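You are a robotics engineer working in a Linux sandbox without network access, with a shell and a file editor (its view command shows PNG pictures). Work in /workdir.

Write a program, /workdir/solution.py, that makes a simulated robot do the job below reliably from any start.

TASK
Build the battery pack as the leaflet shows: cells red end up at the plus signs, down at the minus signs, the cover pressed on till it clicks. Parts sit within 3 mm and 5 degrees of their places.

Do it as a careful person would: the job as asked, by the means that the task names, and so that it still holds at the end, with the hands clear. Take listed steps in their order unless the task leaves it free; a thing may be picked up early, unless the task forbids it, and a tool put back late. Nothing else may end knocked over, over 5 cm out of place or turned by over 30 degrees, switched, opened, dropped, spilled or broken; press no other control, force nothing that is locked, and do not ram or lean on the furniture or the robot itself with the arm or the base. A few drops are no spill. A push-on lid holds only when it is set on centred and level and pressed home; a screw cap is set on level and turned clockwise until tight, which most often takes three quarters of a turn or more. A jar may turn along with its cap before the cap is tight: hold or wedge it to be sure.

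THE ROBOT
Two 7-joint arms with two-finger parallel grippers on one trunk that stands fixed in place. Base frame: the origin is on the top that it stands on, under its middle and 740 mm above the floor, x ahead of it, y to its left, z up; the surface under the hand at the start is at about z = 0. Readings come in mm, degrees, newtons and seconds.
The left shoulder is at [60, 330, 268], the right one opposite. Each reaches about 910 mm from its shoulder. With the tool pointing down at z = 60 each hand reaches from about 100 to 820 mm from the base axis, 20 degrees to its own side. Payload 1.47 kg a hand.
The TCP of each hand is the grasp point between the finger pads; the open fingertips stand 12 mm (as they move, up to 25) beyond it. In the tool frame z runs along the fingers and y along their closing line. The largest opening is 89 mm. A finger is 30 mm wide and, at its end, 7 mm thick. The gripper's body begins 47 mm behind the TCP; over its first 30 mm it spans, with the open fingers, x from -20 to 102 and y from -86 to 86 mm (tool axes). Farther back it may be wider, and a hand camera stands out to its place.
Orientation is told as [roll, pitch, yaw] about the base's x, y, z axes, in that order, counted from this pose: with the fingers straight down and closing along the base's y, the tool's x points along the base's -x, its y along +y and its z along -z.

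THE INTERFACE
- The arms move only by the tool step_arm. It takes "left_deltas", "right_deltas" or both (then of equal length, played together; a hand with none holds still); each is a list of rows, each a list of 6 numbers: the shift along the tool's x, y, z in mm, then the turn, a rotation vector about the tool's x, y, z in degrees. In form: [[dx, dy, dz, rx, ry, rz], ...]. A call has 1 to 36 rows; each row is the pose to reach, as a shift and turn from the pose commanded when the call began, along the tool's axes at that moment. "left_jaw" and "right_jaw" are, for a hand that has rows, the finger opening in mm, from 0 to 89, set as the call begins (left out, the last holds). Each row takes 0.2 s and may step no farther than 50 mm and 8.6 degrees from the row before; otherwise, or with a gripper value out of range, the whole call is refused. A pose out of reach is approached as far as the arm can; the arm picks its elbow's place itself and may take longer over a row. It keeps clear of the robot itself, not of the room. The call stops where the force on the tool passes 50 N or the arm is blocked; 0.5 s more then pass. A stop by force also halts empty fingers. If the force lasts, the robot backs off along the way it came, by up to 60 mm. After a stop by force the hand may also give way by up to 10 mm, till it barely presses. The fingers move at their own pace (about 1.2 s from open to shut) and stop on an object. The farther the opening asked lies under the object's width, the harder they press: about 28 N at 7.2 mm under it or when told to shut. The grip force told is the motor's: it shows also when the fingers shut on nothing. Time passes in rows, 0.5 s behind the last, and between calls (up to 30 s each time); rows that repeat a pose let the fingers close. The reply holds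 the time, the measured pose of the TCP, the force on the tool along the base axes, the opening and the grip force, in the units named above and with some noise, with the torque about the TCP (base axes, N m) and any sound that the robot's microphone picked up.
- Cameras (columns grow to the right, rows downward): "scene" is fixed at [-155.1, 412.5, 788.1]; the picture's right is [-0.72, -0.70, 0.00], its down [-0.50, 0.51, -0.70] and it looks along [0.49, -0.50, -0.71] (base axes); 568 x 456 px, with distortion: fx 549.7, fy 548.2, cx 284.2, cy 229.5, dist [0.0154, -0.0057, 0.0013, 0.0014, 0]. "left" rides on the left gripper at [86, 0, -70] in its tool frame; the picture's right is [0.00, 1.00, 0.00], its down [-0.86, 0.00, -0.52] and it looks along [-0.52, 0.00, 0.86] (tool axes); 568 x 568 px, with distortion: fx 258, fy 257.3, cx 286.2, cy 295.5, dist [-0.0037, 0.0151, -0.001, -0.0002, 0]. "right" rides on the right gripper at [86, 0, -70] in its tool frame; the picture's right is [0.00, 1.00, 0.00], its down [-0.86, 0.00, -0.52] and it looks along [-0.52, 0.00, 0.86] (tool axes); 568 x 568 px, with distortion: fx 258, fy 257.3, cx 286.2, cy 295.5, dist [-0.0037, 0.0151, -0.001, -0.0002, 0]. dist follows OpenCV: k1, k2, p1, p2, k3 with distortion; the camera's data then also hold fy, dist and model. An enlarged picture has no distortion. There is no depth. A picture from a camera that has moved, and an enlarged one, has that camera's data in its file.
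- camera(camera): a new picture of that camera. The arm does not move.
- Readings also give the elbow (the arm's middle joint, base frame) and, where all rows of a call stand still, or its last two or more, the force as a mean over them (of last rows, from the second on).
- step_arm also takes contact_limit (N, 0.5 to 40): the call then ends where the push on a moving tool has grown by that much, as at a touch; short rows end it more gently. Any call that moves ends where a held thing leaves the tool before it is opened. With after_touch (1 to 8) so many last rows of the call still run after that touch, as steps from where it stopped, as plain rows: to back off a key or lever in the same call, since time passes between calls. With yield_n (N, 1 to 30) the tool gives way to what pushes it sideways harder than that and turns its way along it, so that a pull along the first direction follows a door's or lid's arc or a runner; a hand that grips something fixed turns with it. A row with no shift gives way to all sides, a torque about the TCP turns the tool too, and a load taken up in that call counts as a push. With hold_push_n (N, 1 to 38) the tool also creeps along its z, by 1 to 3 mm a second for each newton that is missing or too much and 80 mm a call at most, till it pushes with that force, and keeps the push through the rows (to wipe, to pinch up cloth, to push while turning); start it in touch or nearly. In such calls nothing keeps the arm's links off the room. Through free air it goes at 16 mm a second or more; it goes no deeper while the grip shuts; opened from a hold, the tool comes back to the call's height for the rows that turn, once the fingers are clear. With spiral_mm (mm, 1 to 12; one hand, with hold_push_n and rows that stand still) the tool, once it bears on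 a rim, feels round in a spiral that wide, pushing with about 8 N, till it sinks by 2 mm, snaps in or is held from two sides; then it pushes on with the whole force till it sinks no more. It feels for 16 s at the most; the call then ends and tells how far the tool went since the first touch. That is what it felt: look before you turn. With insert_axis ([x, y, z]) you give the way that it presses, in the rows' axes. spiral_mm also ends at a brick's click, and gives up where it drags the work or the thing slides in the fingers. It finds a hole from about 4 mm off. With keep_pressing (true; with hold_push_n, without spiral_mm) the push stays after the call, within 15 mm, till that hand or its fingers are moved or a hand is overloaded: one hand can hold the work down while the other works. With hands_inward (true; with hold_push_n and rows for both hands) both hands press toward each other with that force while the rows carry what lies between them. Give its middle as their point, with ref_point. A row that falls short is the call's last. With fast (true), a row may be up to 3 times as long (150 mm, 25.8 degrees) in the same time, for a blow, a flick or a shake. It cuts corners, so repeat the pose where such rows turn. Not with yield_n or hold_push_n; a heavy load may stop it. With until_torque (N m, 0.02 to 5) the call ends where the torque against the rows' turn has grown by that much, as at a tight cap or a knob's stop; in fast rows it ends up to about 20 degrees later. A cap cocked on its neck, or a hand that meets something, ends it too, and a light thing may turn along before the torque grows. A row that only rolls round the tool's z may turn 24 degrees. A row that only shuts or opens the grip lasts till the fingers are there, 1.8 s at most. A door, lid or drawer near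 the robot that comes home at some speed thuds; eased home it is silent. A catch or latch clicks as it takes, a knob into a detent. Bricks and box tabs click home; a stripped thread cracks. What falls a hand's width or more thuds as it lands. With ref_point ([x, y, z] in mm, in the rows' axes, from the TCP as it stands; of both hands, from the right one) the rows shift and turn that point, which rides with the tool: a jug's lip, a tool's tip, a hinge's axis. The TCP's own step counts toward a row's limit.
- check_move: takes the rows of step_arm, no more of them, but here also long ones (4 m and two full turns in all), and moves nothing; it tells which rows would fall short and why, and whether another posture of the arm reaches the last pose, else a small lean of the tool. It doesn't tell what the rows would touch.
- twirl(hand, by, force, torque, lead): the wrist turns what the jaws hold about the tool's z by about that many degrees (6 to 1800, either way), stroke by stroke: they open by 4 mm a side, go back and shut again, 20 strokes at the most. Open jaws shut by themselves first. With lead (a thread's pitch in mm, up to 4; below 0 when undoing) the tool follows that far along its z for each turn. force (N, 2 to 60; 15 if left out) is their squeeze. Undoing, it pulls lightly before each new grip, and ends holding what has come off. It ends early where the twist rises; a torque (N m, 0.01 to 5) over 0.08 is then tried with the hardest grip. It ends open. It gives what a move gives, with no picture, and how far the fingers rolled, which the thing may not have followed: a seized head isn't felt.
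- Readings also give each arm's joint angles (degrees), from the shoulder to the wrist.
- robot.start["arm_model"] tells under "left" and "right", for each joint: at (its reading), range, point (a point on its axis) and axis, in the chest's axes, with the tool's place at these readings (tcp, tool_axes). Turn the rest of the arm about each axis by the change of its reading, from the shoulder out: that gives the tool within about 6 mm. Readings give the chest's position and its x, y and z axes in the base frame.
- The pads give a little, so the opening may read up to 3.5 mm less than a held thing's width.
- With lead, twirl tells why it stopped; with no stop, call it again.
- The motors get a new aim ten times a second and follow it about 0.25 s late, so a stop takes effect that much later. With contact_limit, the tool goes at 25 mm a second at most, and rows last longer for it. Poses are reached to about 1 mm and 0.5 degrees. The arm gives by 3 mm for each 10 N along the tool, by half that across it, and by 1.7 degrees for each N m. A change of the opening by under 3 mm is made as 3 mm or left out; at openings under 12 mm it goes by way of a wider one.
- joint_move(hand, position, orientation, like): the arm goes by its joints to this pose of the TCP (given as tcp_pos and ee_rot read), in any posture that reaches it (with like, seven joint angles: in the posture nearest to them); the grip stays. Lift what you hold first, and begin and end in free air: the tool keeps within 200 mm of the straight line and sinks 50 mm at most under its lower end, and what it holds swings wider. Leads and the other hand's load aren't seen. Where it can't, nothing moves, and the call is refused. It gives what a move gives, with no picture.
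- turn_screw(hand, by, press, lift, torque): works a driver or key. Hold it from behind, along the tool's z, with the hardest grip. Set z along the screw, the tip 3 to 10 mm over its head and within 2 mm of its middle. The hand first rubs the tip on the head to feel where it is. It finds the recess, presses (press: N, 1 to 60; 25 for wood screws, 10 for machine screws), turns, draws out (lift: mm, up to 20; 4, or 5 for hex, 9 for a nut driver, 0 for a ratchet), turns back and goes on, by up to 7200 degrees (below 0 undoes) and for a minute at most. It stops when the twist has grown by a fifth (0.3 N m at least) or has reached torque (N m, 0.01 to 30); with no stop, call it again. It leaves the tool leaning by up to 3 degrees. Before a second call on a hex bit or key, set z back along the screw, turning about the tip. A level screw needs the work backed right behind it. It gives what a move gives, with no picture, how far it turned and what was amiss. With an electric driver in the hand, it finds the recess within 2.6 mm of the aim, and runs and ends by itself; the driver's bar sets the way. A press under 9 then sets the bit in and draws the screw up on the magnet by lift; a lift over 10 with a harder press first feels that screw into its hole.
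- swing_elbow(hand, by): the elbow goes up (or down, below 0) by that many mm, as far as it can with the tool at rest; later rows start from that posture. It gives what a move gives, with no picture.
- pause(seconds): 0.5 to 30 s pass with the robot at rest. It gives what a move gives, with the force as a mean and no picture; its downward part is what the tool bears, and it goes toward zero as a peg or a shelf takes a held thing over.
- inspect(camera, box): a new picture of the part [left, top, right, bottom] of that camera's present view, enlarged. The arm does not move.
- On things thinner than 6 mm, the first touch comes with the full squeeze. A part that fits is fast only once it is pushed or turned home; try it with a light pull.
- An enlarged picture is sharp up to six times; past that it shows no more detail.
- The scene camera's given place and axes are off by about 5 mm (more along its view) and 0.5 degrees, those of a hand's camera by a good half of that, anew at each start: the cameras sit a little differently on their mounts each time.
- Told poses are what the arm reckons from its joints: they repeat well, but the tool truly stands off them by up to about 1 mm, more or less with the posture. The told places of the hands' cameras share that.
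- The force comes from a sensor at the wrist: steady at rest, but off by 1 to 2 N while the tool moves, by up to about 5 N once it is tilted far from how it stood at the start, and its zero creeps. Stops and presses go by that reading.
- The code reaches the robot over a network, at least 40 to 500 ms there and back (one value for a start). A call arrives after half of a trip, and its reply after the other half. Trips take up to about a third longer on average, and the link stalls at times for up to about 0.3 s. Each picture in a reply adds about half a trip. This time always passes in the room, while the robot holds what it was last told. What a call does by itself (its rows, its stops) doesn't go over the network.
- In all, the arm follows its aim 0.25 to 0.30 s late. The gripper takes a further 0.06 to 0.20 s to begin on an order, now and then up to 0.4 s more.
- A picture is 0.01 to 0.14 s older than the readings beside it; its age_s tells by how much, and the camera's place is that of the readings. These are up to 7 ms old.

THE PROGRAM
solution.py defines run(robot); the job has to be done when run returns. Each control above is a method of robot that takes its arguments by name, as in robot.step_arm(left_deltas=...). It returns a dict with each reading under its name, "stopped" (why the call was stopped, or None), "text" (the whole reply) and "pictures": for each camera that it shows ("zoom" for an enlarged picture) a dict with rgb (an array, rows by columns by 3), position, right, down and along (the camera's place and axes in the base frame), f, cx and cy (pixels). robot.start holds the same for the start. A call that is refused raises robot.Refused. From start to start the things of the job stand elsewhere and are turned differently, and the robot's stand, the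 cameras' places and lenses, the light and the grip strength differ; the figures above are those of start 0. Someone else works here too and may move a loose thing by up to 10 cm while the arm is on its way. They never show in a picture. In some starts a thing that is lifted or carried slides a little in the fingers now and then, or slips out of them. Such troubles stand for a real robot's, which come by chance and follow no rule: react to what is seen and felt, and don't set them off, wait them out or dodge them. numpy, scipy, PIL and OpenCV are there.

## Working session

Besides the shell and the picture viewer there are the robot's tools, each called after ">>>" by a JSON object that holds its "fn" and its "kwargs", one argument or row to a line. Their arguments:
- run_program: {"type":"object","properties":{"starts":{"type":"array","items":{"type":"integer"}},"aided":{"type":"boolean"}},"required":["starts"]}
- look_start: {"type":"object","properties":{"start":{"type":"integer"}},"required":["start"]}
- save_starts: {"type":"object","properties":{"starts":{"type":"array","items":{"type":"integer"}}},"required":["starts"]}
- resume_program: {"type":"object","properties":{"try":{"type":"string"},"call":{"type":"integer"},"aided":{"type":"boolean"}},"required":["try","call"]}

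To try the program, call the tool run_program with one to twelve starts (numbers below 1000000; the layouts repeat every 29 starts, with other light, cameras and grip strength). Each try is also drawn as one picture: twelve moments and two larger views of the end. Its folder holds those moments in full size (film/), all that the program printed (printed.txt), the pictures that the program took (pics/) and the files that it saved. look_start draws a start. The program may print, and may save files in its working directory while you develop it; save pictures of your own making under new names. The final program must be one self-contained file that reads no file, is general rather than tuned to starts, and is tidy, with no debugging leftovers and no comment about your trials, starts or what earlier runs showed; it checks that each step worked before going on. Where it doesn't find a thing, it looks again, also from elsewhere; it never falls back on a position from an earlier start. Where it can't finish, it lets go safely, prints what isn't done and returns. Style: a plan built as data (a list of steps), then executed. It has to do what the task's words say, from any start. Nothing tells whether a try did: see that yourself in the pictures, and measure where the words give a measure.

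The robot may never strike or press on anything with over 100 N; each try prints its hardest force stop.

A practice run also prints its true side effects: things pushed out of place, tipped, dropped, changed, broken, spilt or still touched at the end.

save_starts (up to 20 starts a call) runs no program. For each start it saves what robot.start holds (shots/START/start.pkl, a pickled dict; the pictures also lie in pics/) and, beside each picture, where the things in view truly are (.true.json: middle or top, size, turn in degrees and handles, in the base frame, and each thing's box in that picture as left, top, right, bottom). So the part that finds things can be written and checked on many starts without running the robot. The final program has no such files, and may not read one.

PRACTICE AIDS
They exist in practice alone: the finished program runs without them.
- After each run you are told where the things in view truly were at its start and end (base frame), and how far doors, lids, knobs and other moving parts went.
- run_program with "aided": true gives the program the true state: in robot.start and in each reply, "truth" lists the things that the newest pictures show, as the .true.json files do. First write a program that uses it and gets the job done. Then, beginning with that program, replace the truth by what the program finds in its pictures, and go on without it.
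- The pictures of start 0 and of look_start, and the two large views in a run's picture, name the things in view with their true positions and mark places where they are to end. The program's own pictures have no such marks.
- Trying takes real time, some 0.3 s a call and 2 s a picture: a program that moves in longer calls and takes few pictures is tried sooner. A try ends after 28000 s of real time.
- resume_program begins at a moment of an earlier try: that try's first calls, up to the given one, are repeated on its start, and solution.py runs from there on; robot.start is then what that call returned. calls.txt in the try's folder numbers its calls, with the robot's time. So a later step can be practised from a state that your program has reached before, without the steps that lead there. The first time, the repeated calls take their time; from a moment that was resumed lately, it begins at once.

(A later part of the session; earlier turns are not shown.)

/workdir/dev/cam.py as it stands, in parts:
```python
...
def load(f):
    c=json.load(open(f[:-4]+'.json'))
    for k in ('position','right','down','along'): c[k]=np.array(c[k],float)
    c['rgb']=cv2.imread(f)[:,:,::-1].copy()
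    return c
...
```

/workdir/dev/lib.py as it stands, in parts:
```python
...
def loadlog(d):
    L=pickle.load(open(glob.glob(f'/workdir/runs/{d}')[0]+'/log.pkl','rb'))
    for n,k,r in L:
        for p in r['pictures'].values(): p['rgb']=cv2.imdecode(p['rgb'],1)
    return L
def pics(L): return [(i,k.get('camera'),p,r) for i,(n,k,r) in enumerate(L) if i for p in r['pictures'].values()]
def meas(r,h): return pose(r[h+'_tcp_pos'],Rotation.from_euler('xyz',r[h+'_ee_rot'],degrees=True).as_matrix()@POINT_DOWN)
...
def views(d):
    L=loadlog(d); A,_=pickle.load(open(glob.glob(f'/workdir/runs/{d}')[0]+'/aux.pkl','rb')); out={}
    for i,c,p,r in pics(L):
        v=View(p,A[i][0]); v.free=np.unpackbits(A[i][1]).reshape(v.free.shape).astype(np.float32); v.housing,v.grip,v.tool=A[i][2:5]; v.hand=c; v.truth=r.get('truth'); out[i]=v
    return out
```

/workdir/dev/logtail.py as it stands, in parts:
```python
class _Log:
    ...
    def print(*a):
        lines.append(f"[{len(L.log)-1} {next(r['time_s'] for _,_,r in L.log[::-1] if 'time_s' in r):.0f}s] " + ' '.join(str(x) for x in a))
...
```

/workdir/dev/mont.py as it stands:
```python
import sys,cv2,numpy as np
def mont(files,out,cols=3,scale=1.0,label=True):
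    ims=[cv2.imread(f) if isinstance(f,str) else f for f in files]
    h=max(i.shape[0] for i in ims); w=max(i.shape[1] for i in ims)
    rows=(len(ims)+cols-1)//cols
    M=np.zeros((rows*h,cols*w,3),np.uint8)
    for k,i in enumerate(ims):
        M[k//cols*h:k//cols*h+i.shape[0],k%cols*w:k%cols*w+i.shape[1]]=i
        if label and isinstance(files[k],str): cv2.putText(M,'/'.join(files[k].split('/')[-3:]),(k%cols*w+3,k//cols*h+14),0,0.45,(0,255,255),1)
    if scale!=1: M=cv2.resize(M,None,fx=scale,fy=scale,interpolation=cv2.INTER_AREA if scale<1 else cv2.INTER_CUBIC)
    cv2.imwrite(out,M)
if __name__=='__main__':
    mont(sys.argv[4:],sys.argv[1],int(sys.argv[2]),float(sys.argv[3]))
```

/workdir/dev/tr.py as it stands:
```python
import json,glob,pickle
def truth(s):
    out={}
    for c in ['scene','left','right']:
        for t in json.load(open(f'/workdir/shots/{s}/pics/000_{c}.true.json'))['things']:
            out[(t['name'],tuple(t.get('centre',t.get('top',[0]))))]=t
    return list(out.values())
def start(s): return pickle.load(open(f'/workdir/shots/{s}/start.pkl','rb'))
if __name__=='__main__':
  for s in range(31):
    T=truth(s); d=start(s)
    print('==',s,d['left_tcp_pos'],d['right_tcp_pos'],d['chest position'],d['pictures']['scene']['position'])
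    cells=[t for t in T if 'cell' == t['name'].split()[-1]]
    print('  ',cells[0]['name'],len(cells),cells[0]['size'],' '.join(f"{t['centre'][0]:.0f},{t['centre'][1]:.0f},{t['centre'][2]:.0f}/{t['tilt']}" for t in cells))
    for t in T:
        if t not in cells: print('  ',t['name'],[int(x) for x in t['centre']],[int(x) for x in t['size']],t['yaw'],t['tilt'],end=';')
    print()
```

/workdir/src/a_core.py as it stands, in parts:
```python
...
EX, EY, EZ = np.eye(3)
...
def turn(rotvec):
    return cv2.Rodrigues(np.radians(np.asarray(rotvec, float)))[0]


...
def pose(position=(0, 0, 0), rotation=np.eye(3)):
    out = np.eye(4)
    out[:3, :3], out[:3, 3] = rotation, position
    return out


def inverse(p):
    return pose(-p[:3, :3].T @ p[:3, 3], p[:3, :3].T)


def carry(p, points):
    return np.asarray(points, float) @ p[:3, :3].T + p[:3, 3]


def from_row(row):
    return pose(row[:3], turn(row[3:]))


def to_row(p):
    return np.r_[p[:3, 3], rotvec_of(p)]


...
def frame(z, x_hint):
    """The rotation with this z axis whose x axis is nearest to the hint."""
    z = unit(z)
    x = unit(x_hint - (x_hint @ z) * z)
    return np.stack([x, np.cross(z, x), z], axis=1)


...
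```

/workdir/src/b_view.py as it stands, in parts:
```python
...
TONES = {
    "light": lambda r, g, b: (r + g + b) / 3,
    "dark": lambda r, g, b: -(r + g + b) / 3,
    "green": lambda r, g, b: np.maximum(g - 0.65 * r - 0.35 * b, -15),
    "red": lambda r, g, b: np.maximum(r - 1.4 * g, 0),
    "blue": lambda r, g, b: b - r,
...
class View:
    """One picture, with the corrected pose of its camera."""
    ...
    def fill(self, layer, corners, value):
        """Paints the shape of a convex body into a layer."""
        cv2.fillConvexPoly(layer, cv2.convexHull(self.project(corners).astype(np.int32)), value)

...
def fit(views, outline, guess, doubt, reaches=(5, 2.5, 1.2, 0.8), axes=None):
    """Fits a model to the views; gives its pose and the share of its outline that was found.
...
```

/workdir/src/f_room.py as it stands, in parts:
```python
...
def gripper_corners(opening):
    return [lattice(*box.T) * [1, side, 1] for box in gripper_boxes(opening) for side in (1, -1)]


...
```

```bash
cd /workdir/dev; cat > t10.py <<'E'
from lib import *
import lib
from tr import truth
L=loadlog('009*'); P={i:p for i,c,p,r in pics(L)}
c=from_row([0.05,0.24,-3.16,-0.18,-0.13,0.13]); cal=pickle.load(open('cal007.pkl','rb'))
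P7={s:pics(loadlog(f'007_start{s}')) for s in (3,7,14,16,22)}
ex=lambda r,g,b: g-.65*r-.35*b
for name,f in dict(lin=lambda r,g,b: np.maximum(ex(r,g,b),-15),lin0=lambda r,g,b: np.maximum(ex(r,g,b),0),n25=lambda r,g,b: 120*ex(r,g,b)/(g+25),n25c=lambda r,g,b: np.maximum(120*ex(r,g,b)/(g+25),-10),n60c=lambda r,g,b: np.maximum(160*ex(r,g,b)/(g+60),-10),n10c=lambda r,g,b: np.maximum(100*ex(r,g,b)/(g+10),-10)).items():
    TONES['green']=f; R=[]
    for k in range(10):
        F=turn(180*EX*(k<6)); row=[]
        for i,j in ((20+16*k,22+16*k),(27+16*k,26+16*k)):
            v=View(P[i],c); T=meas(L[j][2],'left'); g=T@pose([0,0,25.3-12+32.5],F)
            for cs in gripper_corners(L[i-1][2]['left_grip_width'])[:8]: v.fill(v.free,carry(meas(L[i-1][2],'left'),cs),0)
            w,sh=fit([v],cell_outline,g,(2,1,2,.5,3,.5) if j<i else (2.5,2.5,2,1,1,2),(4,2,1,.7),T@pose([0,0,19]))
            row+=[sh,*carry(inverse(T)@w,-EZ*(1 if k<6 else -1)*32.5)[[0,2]]]
        R.append(row)
    R=np.array(R); W=views('011*'); g=pose([298,240,18],turn([66.21,-65.69,71.67]))
    w,sh=fit([W[19],W[21]],cell_outline,g,(4,4,4,4,4,4),(4,2.5,1.5))
    print(name,R[:6].mean(0),R[6:].mean(0),'lean',w[2,2:],round(sh,2))
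E
python3 t10.py
```

```text
lin [ 0.81  2.52 76.41  0.85  0.68 77.3 ] [ 0.7   1.86 76.55  0.69  0.11 77.59] lean [ 0.14 17.02] 0.51
lin0 [ 0.81  2.45 76.48  0.83  0.53 77.58] [ 0.7   1.83 76.64  0.7   0.08 77.68] lean [ 0.13 17.  ] 0.49
n25 [ 0.78  1.91 76.69  0.82  0.86 77.29] [ 0.64  1.97 76.52  0.66  0.08 77.66] lean [ 0.13 18.09] 0.55
n25c [ 0.78  1.91 76.69  0.81  0.76 77.5 ] [ 0.64  1.97 76.52  0.69  0.07 77.65] lean [ 0.13 18.09] 0.55
n60c [ 0.8   2.21 76.55  0.85  0.71 77.49] [ 0.67  1.93 76.58  0.65  0.03 77.73] lean [ 0.13 18.47] 0.54
n10c [ 0.75  1.8  76.74  0.77  0.82 77.5 ] [ 0.64  1.89 76.58  0.69  0.07 77.65] lean [ 0.12 17.61] 0.57
```

```bash
cd /workdir/dev; python3 - <<'E'
from lib import *
from tr import truth
W=views('011*'); L=loadlog('011*')
for k in (13,15,17,19,21,23):
    print(k,to_row(inverse(meas(L[k-1][2],'left'))@W[k].tool),W[k].focal,W[k].centre,L[k][1]['box'])
C=[t for t in truth(14) if t['name']=='green cell']
for k in (19,21,23):
    o=[]
    for t in C:
        R=frame(np.array([0,-.97,.24]),EZ) if t['tilt']==76 else turn(t['tilt']*EX)
        g=pose(np.array(t['centre'])-.5*EZ,R); w,sh=fit([W[k]],cell_outline,g,(4,4,.01,.01,.01,5),(4,2.5,1.5,1),pose(g[:3,3]))
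        o.append(np.r_[(w-g)[:2,3],sh].round(1).tolist())
    print(k,o)
E
```

```text
13 [ 0.49  0.31 -0.24 -0.03 -0.12 -0.01] [527.2 527.2] [304.6 408.7] [137, 95, 415, 373]
15 [ 0.45 -0.26 -0.04 -0.05 -0.03 -0.01] [531. 531.] [286.2 446.2] [147, 78, 423, 354]
17 [-0.23 -0.23  0.12 -0.    0.13 -0.06] [519.7 519.7] [268.1 378.8] [153, 107, 435, 389]
19 [ 0.15 -0.05  0.2  -0.04 -0.06  0.04] [350.9 350.9] [256.2 358.1] [97, 29, 517, 449]
21 [ 0.28 -0.01 -0.34 -0.03 -0.    0.05] [451.5 451.5] [ 82.8 438.7] [240, 42, 567, 369]
23 [ 0.52 -0.24 -0.01 -0.05 -0.07  0.05] [284.6 284.6] [262.8 319.4] [46, 0, 567, 521]
19 [[-0.2, 2.3, 0.7], [-0.7, 2.2, 0.6], [-1.5, 1.7, 0.8], [0.3, 3.2, 0.6], [0.3, 2.1, 0.7], [-0.2, 1.7, 0.6], [-0.5, -0.0, 0.6], [0.9, 1.8, 0.7], [0.6, 2.0, 0.6], [0.4, 0.6, 0.7]]
21 [[-2.0, 3.0, 0.8], [-2.1, 2.4, 0.7], [-2.7, 2.1, 0.9], [-1.3, 2.9, 0.6], [-1.5, 2.5, 0.7], [-1.7, 1.8, 0.7], [-1.6, 0.5, 0.5], [-0.7, 2.3, 0.7], [-1.1, 1.8, 0.7], [-1.1, 1.1, 0.6]]
23 [[-0.6, 0.7, 0.7], [-0.9, 0.2, 0.6], [-1.6, 0.6, 0.8], [-0.7, 1.2, 0.6], [-0.9, 0.3, 0.6], [-0.1, -0.1, 0.5], [0.0, 0.0, 0.0], [0.2, 0.4, 0.6], [0.4, -1.5, 0.5], [-0.8, -0.7, 0.4]]
```

```bash
cd /workdir && ls -la . src dev && wc -l src/*.py && cat dev/build.sh && cat dev/logtail.py
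```

```text
.:
total 112
drwxr-xr-x  9 agent agent  4096 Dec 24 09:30 .
drwxr-xr-x 22 root  root   4096 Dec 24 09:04 ..
drwxr-xr-x  2 agent agent  4096 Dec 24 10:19 dev
drwxr-xr-x  2 agent agent  4096 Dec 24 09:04 pics
drwxr-xr-x 16 agent agent  4096 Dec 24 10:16 runs
drwxr-xr-x 42 agent agent  4096 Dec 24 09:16 shots
-rw-r--r--  1 agent agent 74044 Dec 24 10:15 solution.py
drwxr-xr-x  2 agent agent  4096 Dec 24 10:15 src
drwxr-xr-x  3 agent agent  4096 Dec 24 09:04 start0
drwxr-xr-x  2 agent agent  4096 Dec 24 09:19 view

dev:
total 124
drwxr-xr-x 2 agent agent 4096 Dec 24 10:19 .
drwxr-xr-x 9 agent agent 4096 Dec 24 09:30 ..
-rw-r--r-- 1 agent agent  963 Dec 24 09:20 basic.py
-rwxr-xr-x 1 agent agent  182 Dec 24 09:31 build.sh
-rw-r--r-- 1 agent agent 4139 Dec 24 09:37 cal007.pkl
-rw-r--r-- 1 agent agent 1458 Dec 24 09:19 cam.py
-rw-r--r-- 1 agent agent  435 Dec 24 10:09 cost.py
-rw-r--r-- 1 agent agent 1357 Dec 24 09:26 kin.py
-rw-r--r-- 1 agent agent 1349 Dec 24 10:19 lib.py
-rw-r--r-- 1 agent agent 2013 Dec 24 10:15 logtail.py
-rw-r--r-- 1 agent agent  397 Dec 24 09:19 m2.py
-rw-r--r-- 1 agent agent  646 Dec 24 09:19 m3.py
-rw-r--r-- 1 agent agent  770 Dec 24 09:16 mont.py
-rw-r--r-- 1 agent agent 1396 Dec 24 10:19 t10.py
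-rw-r--r-- 1 agent agent  782 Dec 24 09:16 t2.py
-rw-r--r-- 1 agent agent  392 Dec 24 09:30 t3.py
-rw-r--r-- 1 agent agent 1383 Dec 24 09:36 t4.py
-rw-r--r-- 1 agent agent 1064 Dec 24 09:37 t5.py
-rw-r--r-- 1 agent agent 2290 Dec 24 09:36 t6.py
-rw-r--r-- 1 agent agent 1302 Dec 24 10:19 t7.py
-rw-r--r-- 1 agent agent  258 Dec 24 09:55 t8.py
-rw-r--r-- 1 agent agent 1630 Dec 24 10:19 t9.py
-rw-r--r-- 1 agent agent  926 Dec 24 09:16 tr.py
-rw-r--r-- 1 agent agent 1047 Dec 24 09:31 x1.py
-rw-r--r-- 1 agent agent  219 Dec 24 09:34 x2.py
-rw-r--r-- 1 agent agent 4442 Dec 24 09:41 x3.py
-rw-r--r-- 1 agent agent 7423 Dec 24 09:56 x4.py
-rw-r--r-- 1 agent agent  180 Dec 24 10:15 x5.py

src:
total 92
drwxr-xr-x 2 agent agent  4096 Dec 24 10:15 .
drwxr-xr-x 9 agent agent  4096 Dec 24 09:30 ..
-rw-r--r-- 1 agent agent  3220 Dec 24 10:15 a_core.py
-rw-r--r-- 1 agent agent 11610 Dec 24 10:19 b_view.py
-rw-r--r-- 1 agent agent  2898 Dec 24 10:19 c_housing.py
-rw-r--r-- 1 agent agent 14143 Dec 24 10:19 d_parts.py
-rw-r--r-- 1 agent agent  3885 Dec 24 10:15 f_room.py
-rw-r--r-- 1 agent agent 14133 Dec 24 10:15 g_arm.py
-rw-r--r-- 1 agent agent  6606 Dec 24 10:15 h_grips.py
-rw-r--r-- 1 agent agent 16400 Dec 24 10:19 i_job.py
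  128 src/a_core.py
  236 src/b_view.py
   55 src/c_housing.py
  285 src/d_parts.py
   82 src/f_room.py
  310 src/g_arm.py
  130 src/h_grips.py
  342 src/i_job.py
 1568 total
#!/bin/bash
# build.sh [extra.py]  -> dev build with logging
cd /workdir; cat src/*.py $1 dev/logtail.py > solution.py; python3 -c "import ast;ast.parse(open('solution.py').read())"


class _Log:
    def __init__(s, robot):
        s._r = robot; s.start = robot.start; s.Refused = robot.Refused; s.log = [('start', {}, s._strip(robot.start))]
    def _strip(s, r):
        r = dict(r)
        r['pictures'] = {k: {**p, 'rgb': cv2.imencode('.png', np.asarray(p['rgb']))[1]} for k, p in r.get('pictures', {}).items()}
        return r
    def __getattr__(s, n):
        def f(**k):
            import time; t0 = time.time(); c0 = time.process_time()
            try: r = getattr(s._r, n)(**k)
            except s._r.Refused as e:
                print('REFUSED', n, e); raise
            s.log.append((n, k, {**s._strip(r), 'real': (t0, time.time(), c0)})); return r
        return f
_run = run
_print = print
def run(robot):
    import pickle, traceback
    global print
    np.set_printoptions(precision=2, suppress=True, linewidth=170)
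    L = _Log(robot)
    lines = []
    def print(*a):
        lines.append(f"[{len(L.log)-1} {next(r['time_s'] for _,_,r in L.log[::-1] if 'time_s' in r):.0f}s] " + ' '.join(str(x) for x in a))
    globals()['DBG'] = print
    views = {}; states = {}
    look = Arm.look_at
    def look_at(arm, points):
        v = look(arm, points); views[len(L.log) - 1] = (arm.correction, np.packbits(v.free > 0), arm.housing, arm.grip and (arm.grip.part.name, arm.grip.tool), arm.tool_at(v)); return v
    Arm.look_at = look_at
    build = Job.build_in
    def build_in(job, part, seat):
        b = job.bench; T = lambda ts: [(t.part.name, t.where) for t in ts]
        states[len(L.log) - 1] = dict(housing=b.housing, loose=T(b.loose), built=T(b.built), arms=[(a.correction, a.housing, a.mounts[-12:]) for a in job.rig.arms])
        return build(job, part, seat)
    Job.build_in = build_in
    try: _run(L)
    except Exception: lines.append(traceback.format_exc())
    pickle.dump(L.log, open('log.pkl', 'wb'))
    pickle.dump((views, states), open('aux.pkl', 'wb'))
    open('log.txt', 'w').write('\n'.join(lines) + '\n')
    _print('\n'.join(lines[-1:])[-300:])
```

```bash
cd /workdir && cat src/a_core.py src/b_view.py
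```

```text
"""Builds the 18 V battery pack as its leaflet shows.

Lengths are in mm, angles in degrees, forces in newtons; a pose is a 4 x 4 matrix.
"""
import itertools
from collections import namedtuple

import cv2
import numpy as np
from scipy import ndimage
from scipy.optimize import least_squares
from scipy.spatial.transform import Rotation


class Trouble(Exception):
    """A step did not work out; it may be tried again."""


# ---------------------------------------------------------------- poses

EX, EY, EZ = np.eye(3)
POINT_DOWN = np.diag([-1.0, 1.0, -1.0])


def unit(v):
    v = np.asarray(v, float)
    return v / np.maximum(np.linalg.norm(v, axis=-1, keepdims=True), 1e-9)


def wrap(angle, period=360.0):
    return (angle + period / 2) % period - period / 2


def heading(v):
    return float(np.degrees(np.arctan2(v[1], v[0])))


def angle_between(a, b):
    return float(np.degrees(np.arccos(np.clip(unit(a) @ unit(b), -1, 1))))


def turn(rotvec):
    return cv2.Rodrigues(np.radians(np.asarray(rotvec, float)))[0]


def rotvec_of(matrix):
    return Rotation.from_matrix(matrix[:3, :3]).as_rotvec(degrees=True)


def pose(position=(0, 0, 0), rotation=np.eye(3)):
    out = np.eye(4)
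    out[:3, :3], out[:3, 3] = rotation, position
    return out


def inverse(p):
    return pose(-p[:3, :3].T @ p[:3, 3], p[:3, :3].T)


def carry(p, points):
    return np.asarray(points, float) @ p[:3, :3].T + p[:3, 3]


def from_row(row):
    return pose(row[:3], turn(row[3:]))


def to_row(p):
    return np.r_[p[:3, 3], rotvec_of(p)]


def shifted(p, by):
    return pose(p[:3, 3] + by, p[:3, :3])


def at_height(p, z):
    return shifted(p, (z - p[2, 3]) * EZ)


def frame(z, x_hint):
    """The rotation with this z axis whose x axis is nearest to the hint."""
    z = unit(z)
    x = unit(x_hint - (x_hint @ z) * z)
    return np.stack([x, np.cross(z, x), z], axis=1)


def tool_pose(position, yaw, lean=(0, 0, 0)):
    return pose(position, turn(yaw * EZ) @ turn(lean) @ POINT_DOWN)


def yaw_and_lean(p):
    rotation = p[:3, :3] @ POINT_DOWN
    quat = Rotation.from_matrix(rotation).as_quat()
    yaw = 2 * np.degrees(np.arctan2(quat[2], quat[3]))
    return yaw, rotvec_of(turn(-yaw * EZ) @ rotation)


def mean_pose(poses):
    rows = [to_row(inverse(poses[0]) @ p) for p in poses]
    return poses[0] @ from_row(np.mean(rows, axis=0))


def ring(count):
    angles = np.linspace(0, 2 * np.pi, count, endpoint=False)
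    return np.stack([np.cos(angles), np.sin(angles), np.zeros(count)], axis=1)


def lattice(xs, ys, zs):
    return np.stack(np.meshgrid(xs, ys, zs, indexing="ij"), axis=-1).reshape(-1, 3).astype(float)


def backed(tool, distance):
    return shifted(tool, -distance * tool[:3, 2])


def apart(a, b):
    """The distance and the angle between two poses."""
    row = to_row(inverse(a) @ b)
    return np.linalg.norm([row[:3], row[3:]], axis=1)


def levelled(p, within=4.0):
    """The pose with its steepest axis made exactly vertical, if it nearly is."""
    axis = max((sign * p[:3, k] for k in range(3) for sign in (1, -1)), key=lambda a: a[2])
    tilt = angle_between(axis, EZ)
    return p if tilt > within else pose(p[:3, 3], turn(tilt * unit(np.cross(axis, EZ))) @ p[:3, :3])


# ---------------------------------------------------------------- pictures

# How strongly a pixel shows a tone; an outline is where its tone falls off.
TONES = {
    "light": lambda r, g, b: (r + g + b) / 3,
    "dark": lambda r, g, b: -(r + g + b) / 3,
    "green": lambda r, g, b: np.maximum(g - 0.65 * r - 0.35 * b, -15),
    "red": lambda r, g, b: np.maximum(r - 1.4 * g, 0),
    "blue": lambda r, g, b: b - r,
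    "yellow": lambda r, g, b: np.maximum(np.minimum(r, 1.5 * g) - 1.8 * b, 0),
    "white": lambda r, g, b: np.minimum(b, r),
}

# Whether a pixel has a colour.
COLOURS = {
    "green": lambda r, g, b: (0.88 * g > 0.65 * r + 0.35 * b + 3) & (g > b),
    "red": lambda r, g, b: (r > 1.3 * g + 10) & (r - g > 4 * (g - b)),
    "blue": lambda r, g, b: (b > 1.15 * r + 6) & (b > 1.1 * g + 4),
}

# Points of an outline, the ways along and out of it, and the tone on its inner side.
Edge = namedtuple("Edge", "points along out tone")


class View:
    """One picture, with the corrected pose of its camera."""

    def __init__(self, picture, correction=np.eye(4)):
        self.rgb = np.asarray(picture["rgb"], np.float32)
        self.focal = np.array([picture["f"], picture.get("fy", picture["f"])])
        self.centre = np.array([picture["cx"], picture["cy"]])
        self.dist = np.asarray(picture.get("dist", np.zeros(5)), float)
        axes = np.stack([picture["right"], picture["down"], picture["along"]], axis=1)
        self.told = pose(picture["position"], Rotation.from_matrix(axes).as_matrix())
        self.camera = self.told @ correction
        self.free = np.pad(np.ones(np.array(self.rgb.shape[:2]) - 4, np.float32), 2)
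        self._layers = {}

    @property
    def eye(self):
        return self.camera[:3, 3]

    def project(self, points, camera=None):
        local = carry(inverse(self.camera if camera is None else camera), points)
        depth = np.maximum(local[..., 2], 1.0)
        x, y = np.clip(local[..., 0] / depth, -3, 3), np.clip(local[..., 1] / depth, -3, 3)
        if self.dist.any():
            k1, k2, p1, p2, k3 = self.dist
            r = np.minimum(x * x + y * y, 3)
            gain = 1 + r * (k1 + r * (k2 + r * k3))
            x, y = (x * gain + 2 * p1 * x * y + p2 * (r + 2 * x * x),
                    y * gain + 2 * p2 * x * y + p1 * (r + 2 * y * y))
        return np.stack([x, y], axis=-1) * self.focal + self.centre

    def on_level(self, pixels, z):
        """Where the rays through these pixels meet the height z."""
        matrix = np.array([[self.focal[0], 0, self.centre[0]], [0, self.focal[1], self.centre[1]], [0, 0, 1]])
        flat = cv2.undistortPoints(np.asarray(pixels, float).reshape(-1, 1, 2), matrix, self.dist)[:, 0]
        rays = np.c_[flat, np.ones(len(flat))] @ self.camera[:3, :3].T
        return self.eye + rays * ((z - self.eye[2]) / np.minimum(rays[:, 2:], -0.05))

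    def shows(self, points):
        return self.read(self.free, points) > 0.5

    def fill(self, layer, corners, value):
        """Paints the shape of a convex body into a layer."""
        cv2.fillConvexPoly(layer, cv2.convexHull(self.project(corners).astype(np.int32)), value)

    def tone(self, name):
        if ("tone", name) not in self._layers:
            self._layers["tone", name] = TONES[name](*cv2.split(self.rgb))
        return self._layers["tone", name]

    def mask(self, name):
        if ("mask", name) not in self._layers:
            smooth = cv2.GaussianBlur(self.rgb, (0, 0), 0.7)
            self._layers["mask", name] = COLOURS[name](*cv2.split(smooth)).astype(np.float32)
        return self._layers["mask", name]

    def read(self, layer, points, outside=0.0):
        """The layer's values where these points appear."""
        return sample(layer, self.project(points), outside)

    def from_above(self, layer, z, low, high, step):
        """The layer redrawn on the level z; rows run along x and columns along y."""
        xs, ys = np.arange(low[0], high[0], step), np.arange(low[1], high[1], step)
        points = lattice(xs, ys, [z]).reshape(len(xs), len(ys), 3)
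        blur = 0.4 * step * self.focal[0] / max(self.eye[2] - z, 50)
        return self.read(cv2.GaussianBlur(layer, (0, 0), blur), points)


def sample(layer, pixels, outside=0.0):
    return ndimage.map_coordinates(layer, [pixels[..., 1], pixels[..., 0]], order=1, cval=outside)


def line_edge(start, end, out, tone, least=10):
    start, end = np.asarray(start, float), np.asarray(end, float)
    count = int(np.clip(np.linalg.norm(end - start) / 2, least, 24))
    points = start + np.outer((np.arange(count) + 2) / (count + 3), end - start)
    return Edge(points, np.tile(unit(end - start), (count, 1)), np.tile(unit(out), (count, 1)), tone)


def circle_edge(centre, radius, tone, count=28):
    out = ring(count)
    return Edge(np.asarray(centre) + radius * out, np.cross(EZ, out), out, tone)


def rectangle_edges(centre, length, width, tone):
    centre, x, y = np.asarray(centre, float), length / 2 * EX, width / 2 * EY
    return [line_edge(centre + out - side, centre + out + side, out, tone)
            for out, side in ((x, y), (-x, y), (y, x), (-y, x))]


def some_of(edge, keep):
    return Edge(edge.points[keep], edge.along[keep], edge.out[keep], edge.tone)


def inside_out(edge):
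    return edge._replace(out=-edge.out)


# Outline points of a model, the pixels where they were found, the normals there and mm per pixel.
Matches = namedtuple("Matches", "points pixels normals scale tried")


def match_edges(view, outline, where, reach):
    """Seeks each outline point across the outline, up to `reach` mm either way."""
    edges = outline(carry(inverse(where), view.eye), where[2, :3])
    parts, tried = [], 0
    for tone in sorted({edge.tone for edge in edges}):
        points, along, out = (np.concatenate([edge[k] for edge in edges if edge.tone == tone]) for k in range(3))
        seen = view.shows(carry(where, points))
        if not seen.any():
            continue
        points, along, out = points[seen], along[seen], out[seen]
        tried += len(points)
        pixels = view.project(carry(where, points))
        tangents = unit(view.project(carry(where, points + 0.1 * along)) - pixels)
        normals = tangents[:, ::-1] * [1, -1]
        outward = view.project(carry(where, points + 0.1 * out)) - pixels
        normals *= np.where((normals * outward).sum(axis=1) < 0, -1, 1)[:, None]
        scale = carry(inverse(view.camera) @ where, points)[:, 2] / view.focal[0]
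        span = int(np.clip(reach / np.median(scale), 2, 90))
        steps = np.arange(-span - 3, span + 4)
        grid = (pixels[:, None, None] + steps[None, :, None, None] * normals[:, None, None]
                + np.array([-1.5, 0, 1.5])[None, None, :, None] * tangents[:, None, None])
        profile = sample(view.tone(tone), grid, np.nan).mean(axis=2)
        fall = np.nan_to_num(-ndimage.gaussian_filter1d(profile, 1.0, axis=1, order=1, mode="nearest"))
        before, here, after = fall[:, 2:-4], fall[:, 3:-3], fall[:, 4:-2]
        merit = np.where((here >= before) & (here > after) & (here > 1.0), np.sqrt(np.abs(here)), 0)
        best = np.argmax(merit * np.exp(-0.7 * (steps[3:-3] / span) ** 2), axis=1)
        pick = np.arange(len(points)), best
        bend = np.minimum(before[pick] - 2 * here[pick] + after[pick], -1e-6)
        offset = best - span + (before[pick] - after[pick]) / (2 * bend)
        found = merit[pick] > 0
        parts.append([a[found] for a in (points, pixels + offset[:, None] * normals, normals, scale)])
    if not parts:
        return Matches(np.zeros((0, 3)), np.zeros((0, 2)), np.zeros((0, 2)), np.zeros(0), 0)
    return Matches(*(np.concatenate(column) for column in zip(*parts)), tried)


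def misses(view, matches, where, camera=None):
    """By how many mm the model's outline points miss the pixels found for them."""
    pixels = view.project(carry(where, matches.points), camera)
    return ((pixels - matches.pixels) * matches.normals).sum(axis=1) * matches.scale


def fit(views, outline, guess, doubt, reaches=(5, 2.5, 1.2, 0.8), axes=None):
    """Fits a model to the views; gives its pose and the share of its outline that was found.

    `outline` maps an eye and the way up, in the model's frame, to the edges seen from there;
    `doubt` is how far off the guess may be along and about `axes`, by default its own.
    """
    def moved(r):
        return axes @ from_row(r) @ inverse(axes) @ guess

    axes = guess if axes is None else axes
    doubt = np.asarray(doubt, float)
    row, share = np.zeros(6), 0.0
    for reach in reaches:
        where = moved(row)
        matched = [match_edges(v, outline, where, reach) for v in views]
        scale = np.concatenate([m.scale for m in matched])
        if len(scale) < 8:
            return guess, 0.0

        def errors(r):
            return np.concatenate([misses(v, m, moved(r)) for v, m in zip(views, matched)])

        for spread in (reach / 2, reach / 4, reach / 6, reach / 6):
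            spread = np.maximum(spread, 0.5 * scale)
            error = errors(row)
            slope = np.stack([(errors(row + 0.01 * step) - error) / 0.01 for step in np.eye(6)], axis=1)
            weight = 1 / (1 + (error / spread) ** 2) ** 2 / (2 * spread) ** 2
            row = row - np.linalg.solve(slope.T @ (slope * weight[:, None]) + np.diag(doubt ** -2.0),
                                        slope.T @ (weight * error) + row / doubt ** 2)
        share = (np.abs(errors(row)) < np.maximum(0.4, scale)).sum() / sum(m.tried for m in matched)
    return moved(row), float(share)


def match_pattern(view, layer, pattern, z, low, high, yaws, step):
    """The pose on the level z where a flat pattern looks most like the layer, and the likeness.

    `pattern` is a picture of one pixel a mm whose rows run along the thing's x.
    """
    top = view.from_above(layer, z, low, high, step).astype(np.float32)
    small = cv2.resize(pattern, None, fx=1 / step, fy=1 / step, interpolation=cv2.INTER_AREA)
    size = int(np.hypot(*top.shape))
    middle = (np.array(top.shape) - 1) / 2
    best = -1.0, np.eye(4)
    for yaw in yaws:
        rotation = turn(yaw * EZ)[:2, :2]
        origin = middle - rotation @ np.full(2, size / 2)
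        warp = np.c_[rotation[::-1, ::-1], origin[::-1]]
        turned = cv2.warpAffine(top, warp, (size, size), flags=cv2.INTER_LINEAR | cv2.WARP_INVERSE_MAP)
        product = cv2.matchTemplate(turned, small - small.mean(), cv2.TM_CCORR) / (small.size * small.std())
        means = [cv2.boxFilter(a, -1, small.shape[::-1], anchor=(0, 0))[:product.shape[0], :product.shape[1]]
                 for a in (turned, turned * turned)]
        likeness = product / np.sqrt(np.abs(means[1] - means[0] ** 2) + (0.02 * np.ptp(layer)) ** 2 + 1e-6)
        peak = np.unravel_index(np.argmax(likeness), likeness.shape)
        if likeness[peak] > best[0]:
            place = low[:2] + step * (origin + rotation @ (peak + (np.array(small.shape) - 1) / 2))
            best = float(likeness[peak]), pose([*place, z], turn(yaw * EZ))
    return best[1], best[0]


def paint(length, width, ground, patches):
    """A pattern of patches (x, y, length, width, value); a patch without a width is a disc."""
    x, y = np.meshgrid(np.arange(length) - (length - 1) / 2, np.arange(width) - (width - 1) / 2, indexing="ij")
    pattern = np.full((length, width), ground, np.float32)
    for px, py, a, b, value in patches:
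        inside = np.hypot(x - px, y - py) < a / 2 if b is None else (abs(x - px) < a / 2) & (abs(y - py) < b / 2)
        pattern[inside] = value
    return pattern
```

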